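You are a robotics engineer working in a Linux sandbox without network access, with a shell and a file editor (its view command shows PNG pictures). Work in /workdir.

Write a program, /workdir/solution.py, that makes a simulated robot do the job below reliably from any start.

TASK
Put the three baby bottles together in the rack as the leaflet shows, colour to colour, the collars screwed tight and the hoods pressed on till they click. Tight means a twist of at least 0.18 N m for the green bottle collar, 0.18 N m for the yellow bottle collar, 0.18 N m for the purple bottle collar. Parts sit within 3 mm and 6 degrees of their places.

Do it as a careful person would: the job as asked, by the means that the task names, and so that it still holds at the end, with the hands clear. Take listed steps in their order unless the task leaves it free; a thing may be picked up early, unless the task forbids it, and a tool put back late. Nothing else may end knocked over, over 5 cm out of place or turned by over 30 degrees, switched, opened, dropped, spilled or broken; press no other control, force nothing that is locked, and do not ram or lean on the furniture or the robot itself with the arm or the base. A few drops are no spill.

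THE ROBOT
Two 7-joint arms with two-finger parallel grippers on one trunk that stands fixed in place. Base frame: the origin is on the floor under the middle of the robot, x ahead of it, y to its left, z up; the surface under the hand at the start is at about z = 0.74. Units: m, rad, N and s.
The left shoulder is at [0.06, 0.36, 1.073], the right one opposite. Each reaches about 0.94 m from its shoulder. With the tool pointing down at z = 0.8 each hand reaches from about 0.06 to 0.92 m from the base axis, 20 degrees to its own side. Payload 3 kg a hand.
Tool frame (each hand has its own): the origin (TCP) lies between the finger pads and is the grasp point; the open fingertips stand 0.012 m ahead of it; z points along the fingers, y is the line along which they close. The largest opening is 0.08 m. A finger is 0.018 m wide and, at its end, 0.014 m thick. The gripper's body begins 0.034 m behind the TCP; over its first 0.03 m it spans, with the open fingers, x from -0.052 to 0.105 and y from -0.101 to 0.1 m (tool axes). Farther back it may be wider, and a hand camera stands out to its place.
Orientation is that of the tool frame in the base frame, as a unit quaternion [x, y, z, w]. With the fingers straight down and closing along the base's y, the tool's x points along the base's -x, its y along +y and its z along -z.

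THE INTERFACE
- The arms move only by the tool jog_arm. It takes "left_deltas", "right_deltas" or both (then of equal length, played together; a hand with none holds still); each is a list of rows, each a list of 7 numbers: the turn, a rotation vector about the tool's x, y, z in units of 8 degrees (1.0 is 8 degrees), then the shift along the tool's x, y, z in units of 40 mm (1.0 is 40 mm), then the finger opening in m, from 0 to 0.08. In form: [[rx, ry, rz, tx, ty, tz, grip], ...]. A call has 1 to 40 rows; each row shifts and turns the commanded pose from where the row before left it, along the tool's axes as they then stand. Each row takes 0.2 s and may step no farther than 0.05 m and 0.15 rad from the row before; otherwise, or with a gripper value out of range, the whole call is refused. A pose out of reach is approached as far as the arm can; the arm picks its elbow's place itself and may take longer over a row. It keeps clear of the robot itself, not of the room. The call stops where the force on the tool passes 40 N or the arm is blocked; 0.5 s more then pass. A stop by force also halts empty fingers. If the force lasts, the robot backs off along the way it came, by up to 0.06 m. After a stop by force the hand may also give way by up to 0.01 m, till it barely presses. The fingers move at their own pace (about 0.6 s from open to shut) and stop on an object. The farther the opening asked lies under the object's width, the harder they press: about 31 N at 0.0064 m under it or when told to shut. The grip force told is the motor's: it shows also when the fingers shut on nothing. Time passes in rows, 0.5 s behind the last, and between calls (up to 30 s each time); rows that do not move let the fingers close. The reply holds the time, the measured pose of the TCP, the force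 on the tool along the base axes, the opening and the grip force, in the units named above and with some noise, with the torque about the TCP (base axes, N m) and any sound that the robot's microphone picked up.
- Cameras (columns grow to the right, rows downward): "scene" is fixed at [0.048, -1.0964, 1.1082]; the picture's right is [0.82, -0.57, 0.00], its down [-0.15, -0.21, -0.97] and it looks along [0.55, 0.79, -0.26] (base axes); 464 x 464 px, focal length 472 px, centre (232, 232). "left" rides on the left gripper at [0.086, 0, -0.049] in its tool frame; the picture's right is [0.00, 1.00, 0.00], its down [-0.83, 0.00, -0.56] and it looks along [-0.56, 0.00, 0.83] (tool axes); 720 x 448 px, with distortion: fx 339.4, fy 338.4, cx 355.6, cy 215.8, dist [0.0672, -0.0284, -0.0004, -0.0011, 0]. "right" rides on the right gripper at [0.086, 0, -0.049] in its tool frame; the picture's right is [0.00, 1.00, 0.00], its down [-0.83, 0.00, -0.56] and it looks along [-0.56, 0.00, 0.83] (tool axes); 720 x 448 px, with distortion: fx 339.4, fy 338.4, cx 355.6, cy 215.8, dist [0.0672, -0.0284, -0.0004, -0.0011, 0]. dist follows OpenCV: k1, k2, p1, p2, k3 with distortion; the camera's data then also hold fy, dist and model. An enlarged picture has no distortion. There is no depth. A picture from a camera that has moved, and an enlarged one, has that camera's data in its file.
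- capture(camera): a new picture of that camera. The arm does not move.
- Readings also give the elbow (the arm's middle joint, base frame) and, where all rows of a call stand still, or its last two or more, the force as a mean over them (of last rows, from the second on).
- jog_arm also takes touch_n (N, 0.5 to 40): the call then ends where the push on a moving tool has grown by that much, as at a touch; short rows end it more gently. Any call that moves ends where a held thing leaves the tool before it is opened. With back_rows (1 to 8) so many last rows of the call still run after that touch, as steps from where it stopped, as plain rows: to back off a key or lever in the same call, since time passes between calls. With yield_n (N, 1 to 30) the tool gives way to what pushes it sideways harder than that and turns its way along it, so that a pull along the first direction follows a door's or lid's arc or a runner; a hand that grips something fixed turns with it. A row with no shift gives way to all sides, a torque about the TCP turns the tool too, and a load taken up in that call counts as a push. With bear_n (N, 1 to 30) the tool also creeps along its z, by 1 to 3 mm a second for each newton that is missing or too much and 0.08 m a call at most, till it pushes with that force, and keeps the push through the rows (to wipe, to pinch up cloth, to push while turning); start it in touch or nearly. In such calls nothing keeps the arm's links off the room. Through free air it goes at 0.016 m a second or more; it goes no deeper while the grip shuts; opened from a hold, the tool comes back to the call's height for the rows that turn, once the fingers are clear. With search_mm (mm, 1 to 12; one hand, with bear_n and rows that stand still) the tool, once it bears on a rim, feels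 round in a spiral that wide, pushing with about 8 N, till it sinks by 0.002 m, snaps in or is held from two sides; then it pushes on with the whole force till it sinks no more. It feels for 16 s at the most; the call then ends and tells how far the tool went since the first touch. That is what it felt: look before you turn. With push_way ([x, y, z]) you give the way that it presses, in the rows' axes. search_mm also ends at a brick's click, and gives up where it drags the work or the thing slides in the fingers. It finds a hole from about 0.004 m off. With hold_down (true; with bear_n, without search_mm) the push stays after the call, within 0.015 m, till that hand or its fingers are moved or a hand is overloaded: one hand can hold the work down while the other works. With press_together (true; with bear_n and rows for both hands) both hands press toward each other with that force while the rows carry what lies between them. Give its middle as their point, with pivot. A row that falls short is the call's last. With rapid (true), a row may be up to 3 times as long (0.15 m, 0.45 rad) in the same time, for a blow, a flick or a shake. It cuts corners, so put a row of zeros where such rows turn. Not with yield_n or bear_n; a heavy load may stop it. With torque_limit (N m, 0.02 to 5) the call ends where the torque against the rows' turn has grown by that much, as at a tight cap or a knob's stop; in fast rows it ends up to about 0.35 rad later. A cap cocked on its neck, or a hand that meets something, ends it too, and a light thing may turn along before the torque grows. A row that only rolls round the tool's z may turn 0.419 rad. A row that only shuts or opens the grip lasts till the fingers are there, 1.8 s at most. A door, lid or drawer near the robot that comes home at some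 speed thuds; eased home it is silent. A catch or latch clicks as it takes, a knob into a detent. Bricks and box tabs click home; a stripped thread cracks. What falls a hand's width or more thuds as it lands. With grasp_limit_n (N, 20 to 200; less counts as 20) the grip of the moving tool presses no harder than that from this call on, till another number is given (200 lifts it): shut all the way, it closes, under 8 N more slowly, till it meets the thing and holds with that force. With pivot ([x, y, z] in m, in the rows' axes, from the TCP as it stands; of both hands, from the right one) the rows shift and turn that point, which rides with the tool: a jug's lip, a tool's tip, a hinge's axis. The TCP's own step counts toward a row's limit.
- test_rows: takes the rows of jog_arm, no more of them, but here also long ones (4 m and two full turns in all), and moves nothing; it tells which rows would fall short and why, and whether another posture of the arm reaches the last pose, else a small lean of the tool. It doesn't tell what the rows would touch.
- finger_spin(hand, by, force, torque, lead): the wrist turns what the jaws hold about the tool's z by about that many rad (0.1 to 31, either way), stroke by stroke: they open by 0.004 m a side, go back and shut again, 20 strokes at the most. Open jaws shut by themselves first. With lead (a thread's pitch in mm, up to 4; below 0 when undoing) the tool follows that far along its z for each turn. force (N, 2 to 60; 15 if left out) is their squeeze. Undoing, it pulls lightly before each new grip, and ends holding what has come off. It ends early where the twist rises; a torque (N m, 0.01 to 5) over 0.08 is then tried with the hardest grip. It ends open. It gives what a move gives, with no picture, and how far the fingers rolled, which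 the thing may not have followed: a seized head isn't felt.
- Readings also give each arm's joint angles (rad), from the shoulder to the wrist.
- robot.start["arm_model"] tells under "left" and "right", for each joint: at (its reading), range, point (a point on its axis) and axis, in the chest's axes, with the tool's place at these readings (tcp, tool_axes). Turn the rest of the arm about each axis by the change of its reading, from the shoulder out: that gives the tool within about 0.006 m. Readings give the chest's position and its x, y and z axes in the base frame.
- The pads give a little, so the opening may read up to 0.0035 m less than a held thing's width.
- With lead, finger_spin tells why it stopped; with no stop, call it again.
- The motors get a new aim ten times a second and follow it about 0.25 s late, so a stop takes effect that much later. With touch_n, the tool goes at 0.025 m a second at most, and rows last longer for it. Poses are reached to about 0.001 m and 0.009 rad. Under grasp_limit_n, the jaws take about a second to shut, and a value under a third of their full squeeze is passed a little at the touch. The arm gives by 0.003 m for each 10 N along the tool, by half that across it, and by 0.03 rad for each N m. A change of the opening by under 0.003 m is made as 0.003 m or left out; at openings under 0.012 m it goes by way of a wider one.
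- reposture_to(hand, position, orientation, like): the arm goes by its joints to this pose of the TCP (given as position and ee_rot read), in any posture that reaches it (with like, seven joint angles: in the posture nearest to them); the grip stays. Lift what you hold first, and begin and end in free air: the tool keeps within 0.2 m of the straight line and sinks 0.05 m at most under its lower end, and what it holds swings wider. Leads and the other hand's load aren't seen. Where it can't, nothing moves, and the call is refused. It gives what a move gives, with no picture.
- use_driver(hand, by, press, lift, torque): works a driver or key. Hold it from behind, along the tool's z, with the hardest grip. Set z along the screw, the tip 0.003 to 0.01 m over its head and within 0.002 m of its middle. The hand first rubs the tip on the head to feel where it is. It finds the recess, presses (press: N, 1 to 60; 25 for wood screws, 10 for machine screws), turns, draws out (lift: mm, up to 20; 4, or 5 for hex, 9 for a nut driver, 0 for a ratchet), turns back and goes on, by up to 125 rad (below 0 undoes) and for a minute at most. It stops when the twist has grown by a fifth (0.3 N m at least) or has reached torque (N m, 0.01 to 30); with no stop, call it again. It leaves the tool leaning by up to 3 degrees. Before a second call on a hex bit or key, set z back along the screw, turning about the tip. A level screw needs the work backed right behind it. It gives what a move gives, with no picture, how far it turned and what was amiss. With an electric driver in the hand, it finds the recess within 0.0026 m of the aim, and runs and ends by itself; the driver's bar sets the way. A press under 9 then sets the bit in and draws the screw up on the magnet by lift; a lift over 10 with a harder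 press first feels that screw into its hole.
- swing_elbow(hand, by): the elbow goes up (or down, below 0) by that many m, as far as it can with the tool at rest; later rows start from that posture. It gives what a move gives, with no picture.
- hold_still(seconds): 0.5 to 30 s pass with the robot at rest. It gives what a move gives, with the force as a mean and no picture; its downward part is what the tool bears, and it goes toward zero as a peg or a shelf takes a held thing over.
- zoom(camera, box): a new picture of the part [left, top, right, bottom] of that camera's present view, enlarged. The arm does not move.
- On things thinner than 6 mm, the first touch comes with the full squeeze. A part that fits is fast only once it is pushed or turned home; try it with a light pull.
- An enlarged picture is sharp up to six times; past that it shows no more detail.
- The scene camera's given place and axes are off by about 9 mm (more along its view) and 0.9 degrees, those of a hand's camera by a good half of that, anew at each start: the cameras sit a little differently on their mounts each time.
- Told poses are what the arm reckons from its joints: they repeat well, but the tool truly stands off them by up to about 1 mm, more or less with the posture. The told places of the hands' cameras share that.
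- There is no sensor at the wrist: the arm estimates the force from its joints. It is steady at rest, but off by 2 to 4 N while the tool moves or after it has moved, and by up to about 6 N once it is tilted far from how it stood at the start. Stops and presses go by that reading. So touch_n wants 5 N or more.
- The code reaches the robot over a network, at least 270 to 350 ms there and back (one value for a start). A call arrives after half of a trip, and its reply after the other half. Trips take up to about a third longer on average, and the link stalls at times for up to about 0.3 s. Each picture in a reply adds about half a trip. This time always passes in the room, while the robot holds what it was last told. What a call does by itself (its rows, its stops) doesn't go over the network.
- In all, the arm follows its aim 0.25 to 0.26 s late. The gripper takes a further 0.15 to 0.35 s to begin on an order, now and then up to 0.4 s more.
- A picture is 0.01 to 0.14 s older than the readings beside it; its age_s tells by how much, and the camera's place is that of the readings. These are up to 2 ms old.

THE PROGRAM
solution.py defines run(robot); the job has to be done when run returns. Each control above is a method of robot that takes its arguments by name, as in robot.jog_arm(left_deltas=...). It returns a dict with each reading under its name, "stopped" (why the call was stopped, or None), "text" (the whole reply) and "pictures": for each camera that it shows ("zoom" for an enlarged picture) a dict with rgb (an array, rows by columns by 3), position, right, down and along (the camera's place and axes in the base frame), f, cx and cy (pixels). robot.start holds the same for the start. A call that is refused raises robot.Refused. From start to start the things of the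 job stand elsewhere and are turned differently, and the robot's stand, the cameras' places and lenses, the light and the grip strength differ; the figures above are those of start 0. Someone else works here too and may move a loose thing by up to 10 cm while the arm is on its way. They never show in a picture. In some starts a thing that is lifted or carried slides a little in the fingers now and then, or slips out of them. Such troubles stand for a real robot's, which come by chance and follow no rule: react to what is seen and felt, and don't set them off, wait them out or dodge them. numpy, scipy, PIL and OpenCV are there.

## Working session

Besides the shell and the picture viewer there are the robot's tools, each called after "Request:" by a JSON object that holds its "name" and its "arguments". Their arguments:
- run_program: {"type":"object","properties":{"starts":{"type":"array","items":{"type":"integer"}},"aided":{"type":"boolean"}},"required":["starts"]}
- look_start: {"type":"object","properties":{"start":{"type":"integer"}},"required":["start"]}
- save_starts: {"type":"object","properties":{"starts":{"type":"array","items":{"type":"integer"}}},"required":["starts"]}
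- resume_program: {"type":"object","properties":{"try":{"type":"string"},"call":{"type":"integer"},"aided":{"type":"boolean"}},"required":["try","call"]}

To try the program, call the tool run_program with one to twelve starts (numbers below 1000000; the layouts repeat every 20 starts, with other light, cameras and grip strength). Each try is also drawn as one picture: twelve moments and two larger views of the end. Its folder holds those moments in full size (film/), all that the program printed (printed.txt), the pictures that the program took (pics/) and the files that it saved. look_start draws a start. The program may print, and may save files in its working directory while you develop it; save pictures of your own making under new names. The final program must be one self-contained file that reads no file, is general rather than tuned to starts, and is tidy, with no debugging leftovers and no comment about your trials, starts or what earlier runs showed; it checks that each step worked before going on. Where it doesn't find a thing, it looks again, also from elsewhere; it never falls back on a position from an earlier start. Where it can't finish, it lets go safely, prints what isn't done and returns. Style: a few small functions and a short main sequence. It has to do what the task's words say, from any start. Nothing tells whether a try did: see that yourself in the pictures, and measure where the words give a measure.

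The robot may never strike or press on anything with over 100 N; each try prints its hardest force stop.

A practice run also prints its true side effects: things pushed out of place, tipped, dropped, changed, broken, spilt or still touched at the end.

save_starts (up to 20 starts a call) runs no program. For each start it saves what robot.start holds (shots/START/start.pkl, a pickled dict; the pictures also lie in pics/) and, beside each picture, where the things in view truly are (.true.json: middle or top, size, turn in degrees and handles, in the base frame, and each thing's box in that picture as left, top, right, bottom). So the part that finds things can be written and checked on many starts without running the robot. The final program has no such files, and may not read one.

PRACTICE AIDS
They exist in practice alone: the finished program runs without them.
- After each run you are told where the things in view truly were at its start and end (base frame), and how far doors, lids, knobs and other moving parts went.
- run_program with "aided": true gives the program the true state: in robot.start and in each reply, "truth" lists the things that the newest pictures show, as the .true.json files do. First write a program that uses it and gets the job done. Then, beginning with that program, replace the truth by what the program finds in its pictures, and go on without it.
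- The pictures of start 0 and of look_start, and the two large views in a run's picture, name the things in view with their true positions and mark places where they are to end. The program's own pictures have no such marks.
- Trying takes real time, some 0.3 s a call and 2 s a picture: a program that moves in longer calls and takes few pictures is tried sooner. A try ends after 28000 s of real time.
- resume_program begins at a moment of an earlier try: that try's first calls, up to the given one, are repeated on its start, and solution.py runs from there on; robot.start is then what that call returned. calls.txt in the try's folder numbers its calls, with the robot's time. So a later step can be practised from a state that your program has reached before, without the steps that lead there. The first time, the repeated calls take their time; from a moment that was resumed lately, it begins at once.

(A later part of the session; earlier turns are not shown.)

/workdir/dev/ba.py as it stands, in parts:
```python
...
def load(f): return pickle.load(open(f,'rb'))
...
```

View /workdir/view/s.png

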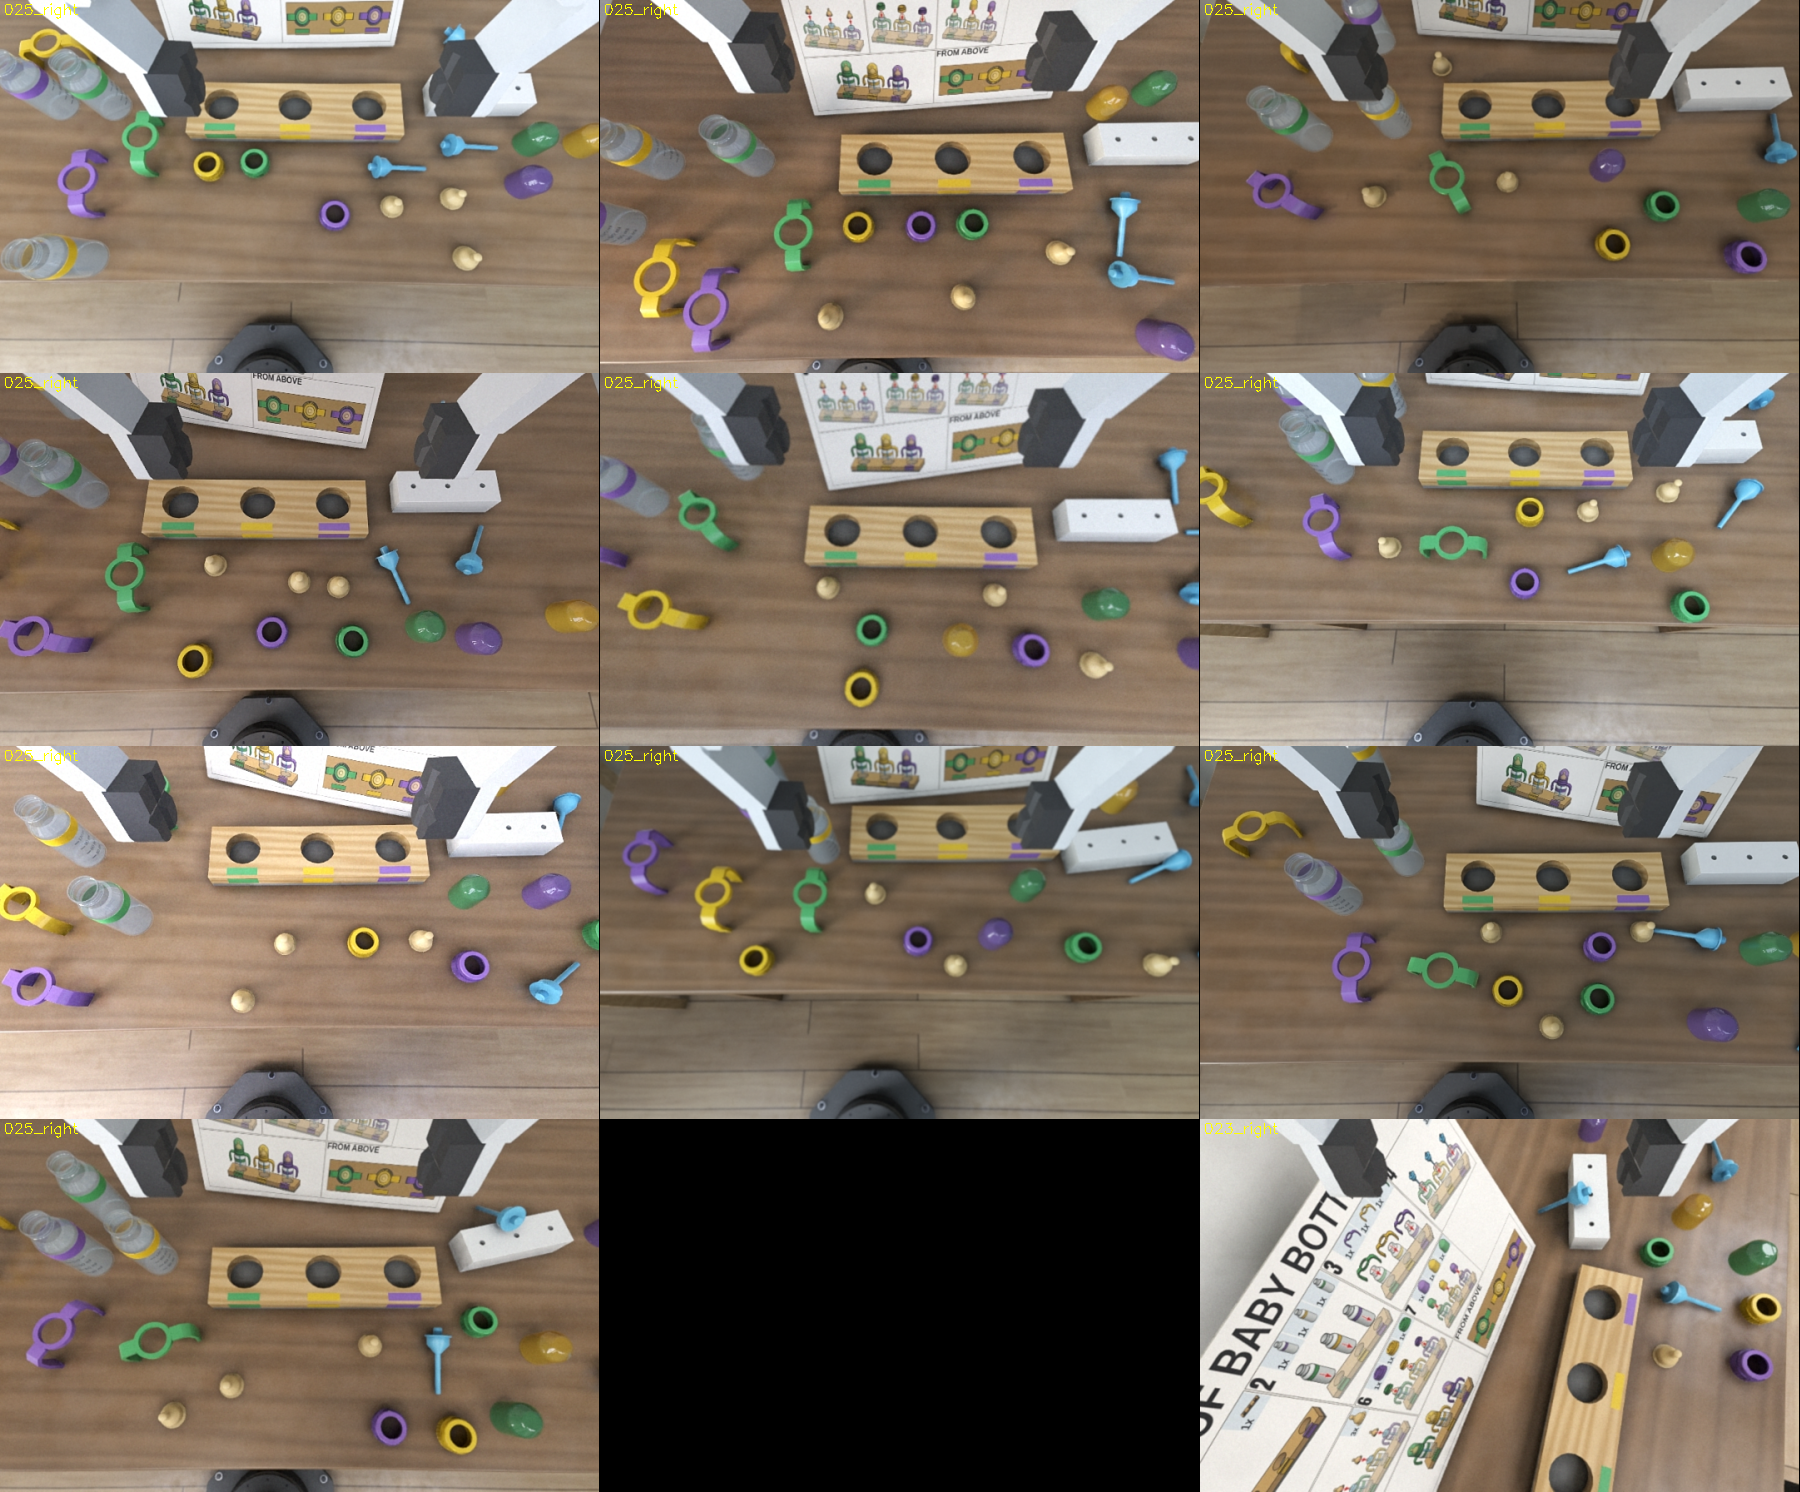

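```bash
cd /workdir; cat > dev/data.py <<'E'
import json,glob,cv2,numpy as np,os,re
def pic(f):
    d=json.load(open(f[:-4]+'.json'));d={k:np.array(v) if isinstance(v,list) else v for k,v in d.items()}
    d['rgb']=cv2.imread(f)[...,::-1].copy();return d
def pics(run): return [f for f in sorted(glob.glob(run+'/pics/*.png')) if '/000_' not in f]
def truth(s):
    T={}
    for f in glob.glob(f'/workdir/shots/{s%20}/**/*.true.json',recursive=True):
        for t in json.load(open(f))['things']: T[(t['name'],tuple(t['centre']))]=t
    return list(T.values())
E
cat > /tmp/c.py <<'E'
import sys;sys.path[:0]=['dev']
from data import *
out=[]
for s in range(22,32):
    H=np.zeros((360,360,3));N=np.zeros((360,360))
    for f in pics(f'runs/021_start{s}')[4:]:
        im=cv2.GaussianBlur(pic(f)['rgb'].astype('f'),(0,0),1)
        L=np.log(im+8);a=L[...,0]-L[...,1];b=L[...,2]-L[...,1]
        m=(a>.08)&(a<.4)&(b<-.05)&(b>-.35)
        t=np.median(L[m],0);print(s,np.exp(t).round(),(t-t[1]).round(2),end=' | ')
        a-=t[0]-t[1];b-=t[2]-t[1]
        u=np.clip(220+a*170,0,359).astype(int);v=np.clip(140-b*150,0,359).astype(int)
        np.add.at(H,(v,u),im);np.add.at(N,(v,u),1)
    print()
    I=(H/np.maximum(N,1)[...,None]*np.clip(N/3,0,1)[...,None]).astype('u1')[...,::-1].copy()
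    for k in np.arange(-1.5,1.1,.5): 
        cv2.line(I,(int(220+k*170),0),(int(220+k*170),359),(60,60,60));cv2.line(I,(0,int(140-k*150)),(359,int(140-k*150)),(60,60,60))
    out.append(I)
cv2.imwrite('view/c.png',np.vstack([np.hstack(out[:5]),np.hstack(out[5:])]))
E
python /tmp/c.py | cut -c1-170
```

```text
22 [128. 111.  93.] [ 0.14  0.   -0.18] | 22 [137. 118.  99.] [ 0.14  0.   -0.18] | 22 [148. 129. 110.] [ 0.14  0.   -0.16] | 22 [152. 130. 108.] [ 0.15  0.   -0.19] | 
23 [111.  91.  75.] [ 0.19  0.   -0.2 ] | 23 [121. 101.  83.] [ 0.18  0.   -0.19] | 23 [143. 120. 105.] [ 0.17  0.   -0.13] | 23 [132. 108.  88.] [ 0.2   0.   -0.21] | 
24 [132. 110.  87.] [ 0.18  0.   -0.23] | 24 [122. 102.  82.] [ 0.18  0.   -0.22] | 24 [122. 103.  85.] [ 0.17  0.   -0.19] | 24 [119.  97.  77.] [ 0.2   0.   -0.24] | 
25 [120. 100.  83.] [ 0.18  0.   -0.18] | 25 [144. 120. 101.] [ 0.18  0.   -0.18] | 25 [127. 107.  90.] [ 0.18  0.   -0.16] | 25 [128. 105.  86.] [ 0.2   0.   -0.19] | 
26 [123. 105.  89.] [ 0.16  0.   -0.17] | 26 [143. 123. 104.] [ 0.16  0.   -0.17] | 26 [138. 120. 106.] [ 0.14  0.   -0.12] | 26 [137. 116.  97.] [ 0.16  0.   -0.18] | 
27 [146. 128. 109.] [ 0.13  0.   -0.16] | 27 [146. 128. 110.] [ 0.13  0.   -0.15] | 27 [141. 123. 106.] [ 0.13  0.   -0.15] | 27 [144. 126. 107.] [ 0.14  0.   -0.16] | 
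28 [164. 140. 121.] [ 0.16  0.   -0.14] | 28 [160. 135. 117.] [ 0.17  0.   -0.14] | 28 [144. 122. 109.] [ 0.17  0.   -0.12] | 28 [173. 148. 127.] [ 0.16  0.   -0.15] | 
29 [126. 110.  90.] [ 0.14  0.   -0.2 ] | 29 [110.  96.  80.] [ 0.13  0.   -0.18] | 29 [117. 101.  85.] [ 0.14  0.   -0.18] | 29 [120. 104.  85.] [ 0.14  0.   -0.2 ] | 
30 [135. 118.  98.] [ 0.14  0.   -0.18] | 30 [107.  94.  80.] [ 0.13  0.   -0.17] | 30 [114.  99.  83.] [ 0.14  0.   -0.17] | 30 [115.  99.  81.] [ 0.16  0.   -0.2 ] | 
31 [137. 113.  91.] [ 0.19  0.   -0.22] | 31 [159. 132. 106.] [ 0.19  0.   -0.21] | 31 [157. 134. 113.] [ 0.16  0.   -0.16] | 31 [137. 112.  90.] [ 0.2   0.   -0.22] | 
```

View /workdir/view/c.png

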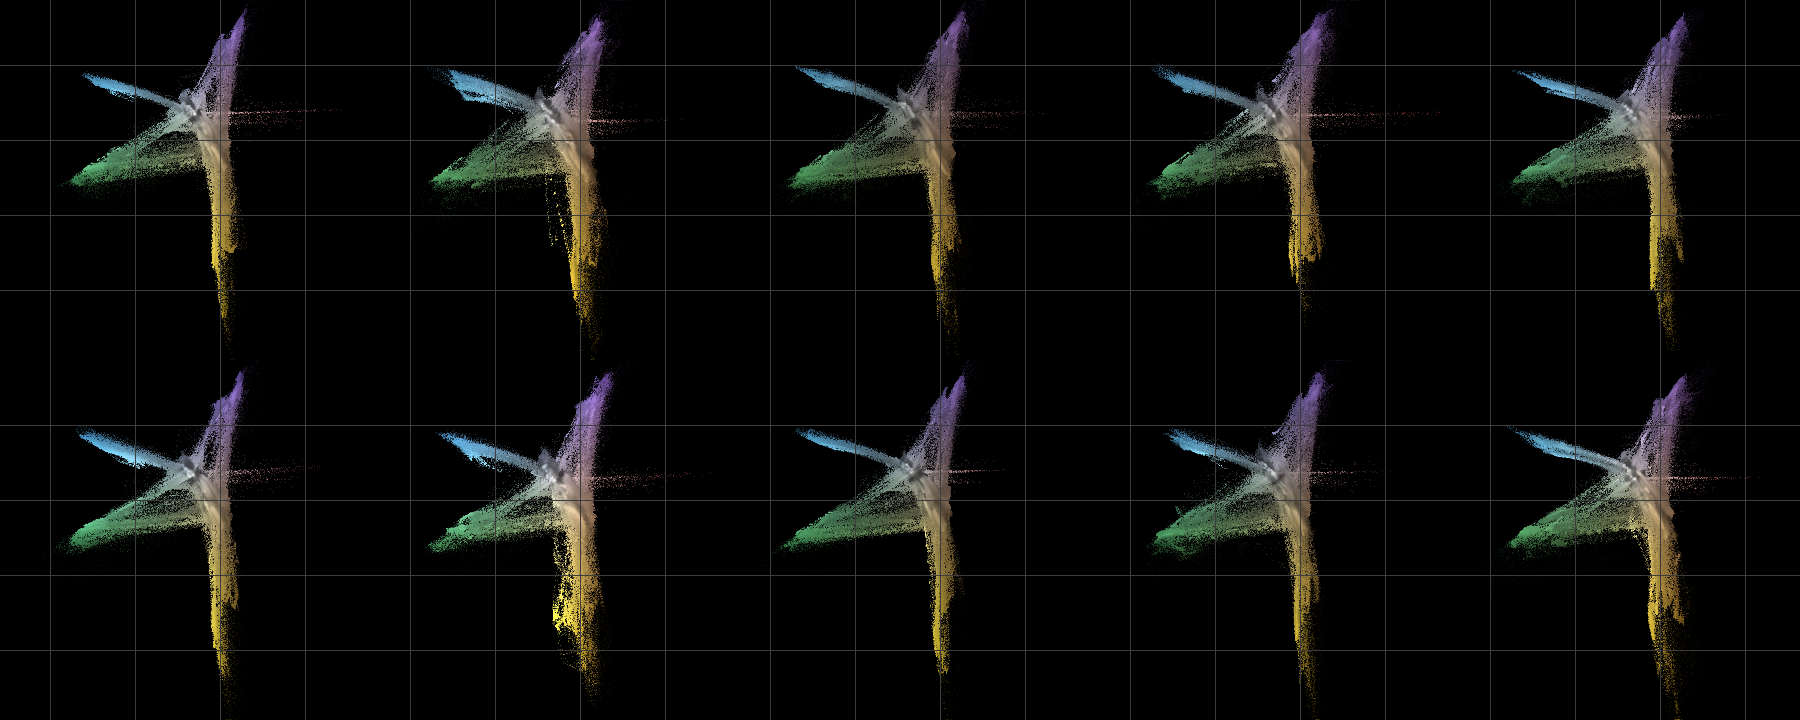

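```bash
cd /workdir; cat > /tmp/l.py <<'E'
import sys;sys.path[:0]=['dev']
from data import *
out=[]
for f in ['runs/021_start24/pics/025_right.png','runs/021_start28/pics/025_right.png','runs/021_start29/pics/013_left.png','runs/020_start21/pics/019_right.png']:
    p=pic(f);im=cv2.GaussianBlur(p['rgb'].astype('f'),(0,0),.8)
    L=np.log(im+8);a=L[...,0]-L[...,1];b=L[...,2]-L[...,1];g=L[...,1]
    m=(a>.08)&(a<.4)&(b<-.05)&(b>-.35)
    g=g-np.median(g[m])
    f=lambda x,lo,hi:cv2.applyColorMap((np.clip((x-lo)/(hi-lo),0,1)*255).astype('u1'),cv2.COLORMAP_TURBO)
    out.append(np.hstack([p['rgb'][...,::-1],f(b,-.7,.3),f(g,-.3,.7)])[::-1,::-1])
cv2.imwrite('view/c.png',cv2.resize(np.vstack(out),None,fx=.85,fy=.85,interpolation=cv2.INTER_AREA))
E
python /tmp/l.py
```

```text
(no output)
```

View /workdir/view/c.png

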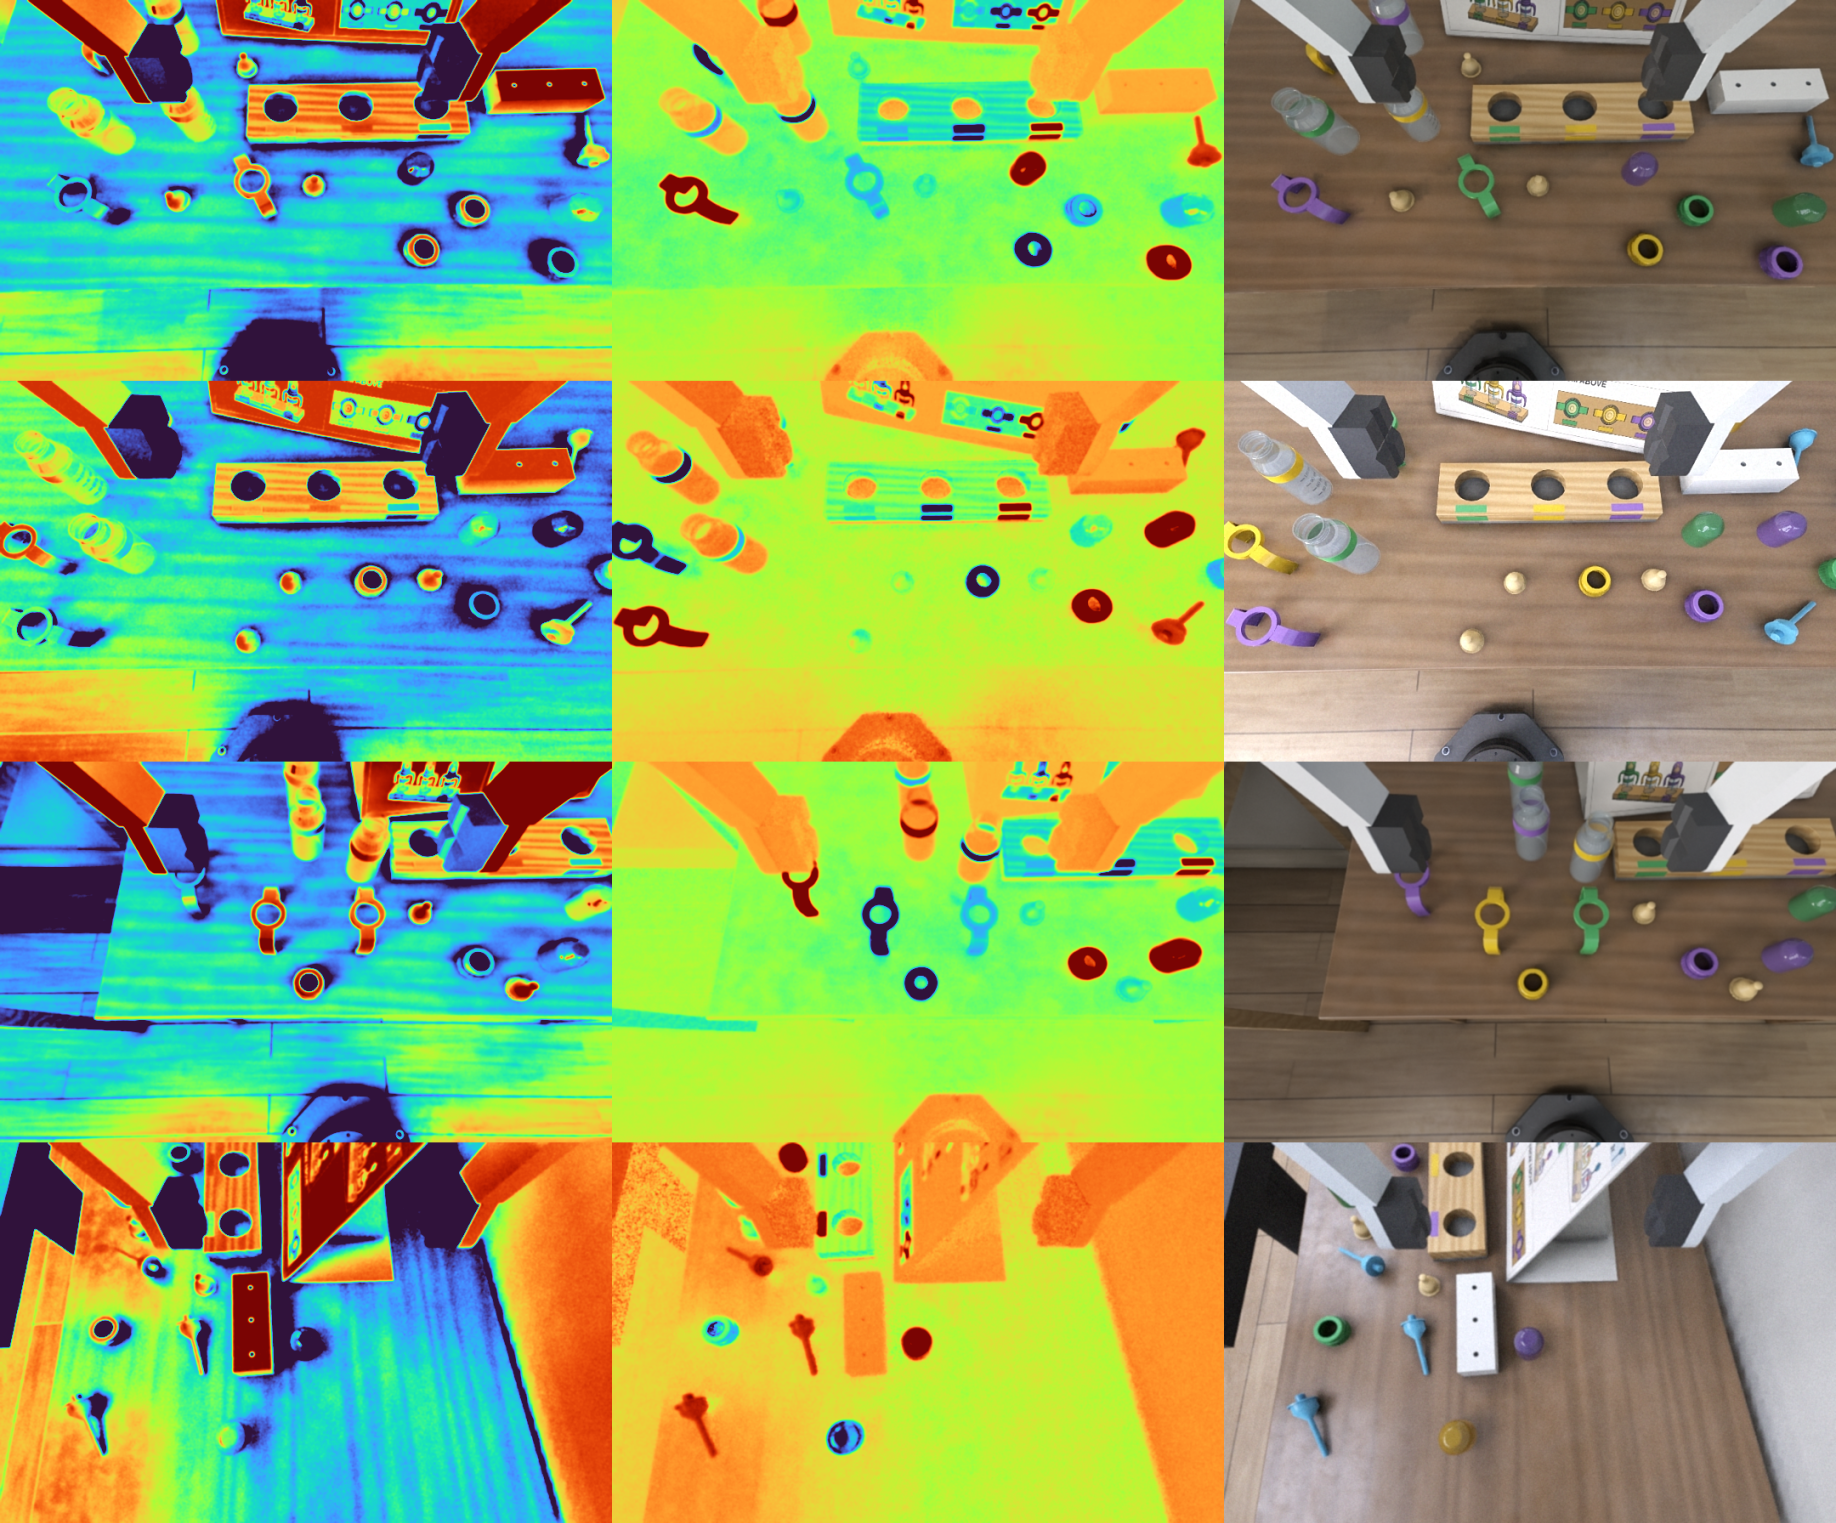

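```bash
cd /workdir; cat > /tmp/l.py <<'E'
import sys;sys.path[:0]=['dev']
from data import *
out=[]
for f in ['runs/021_start24/pics/025_right.png','runs/021_start28/pics/025_right.png','runs/021_start29/pics/013_left.png','runs/020_start21/pics/019_right.png','runs/021_start23/pics/023_right.png','runs/021_start28/pics/023_right.png']:
    p=pic(f);im=cv2.GaussianBlur(p['rgb'].astype('f'),(0,0),.8)
    L=np.log(im+8);a=L[...,0]-L[...,1];b=L[...,2]-L[...,1];g=L[...,1]
    m=(a>.08)&(a<.4)&(b<-.05)&(b>-.35)
    t=np.median(im[m],0)
    n=im/t
    y=n[...,1]*1.3-n[...,2]-.3*n[...,0]
    y=(im[...,1]-im[...,2])/t[1]-(t[1]-t[2])/t[1]
    f=lambda x,lo,hi:cv2.applyColorMap((np.clip((x-lo)/(hi-lo),0,1)*255).astype('u1'),cv2.COLORMAP_TURBO)
    out.append(f(y,-.2,.4)[::-1,::-1])
cv2.imwrite('view/c.png',cv2.resize(np.vstack([np.hstack(out[:3]),np.hstack(out[3:])]),None,fx=.8,fy=.8,interpolation=cv2.INTER_AREA))
E
python /tmp/l.py
```

```text
(no output)
```

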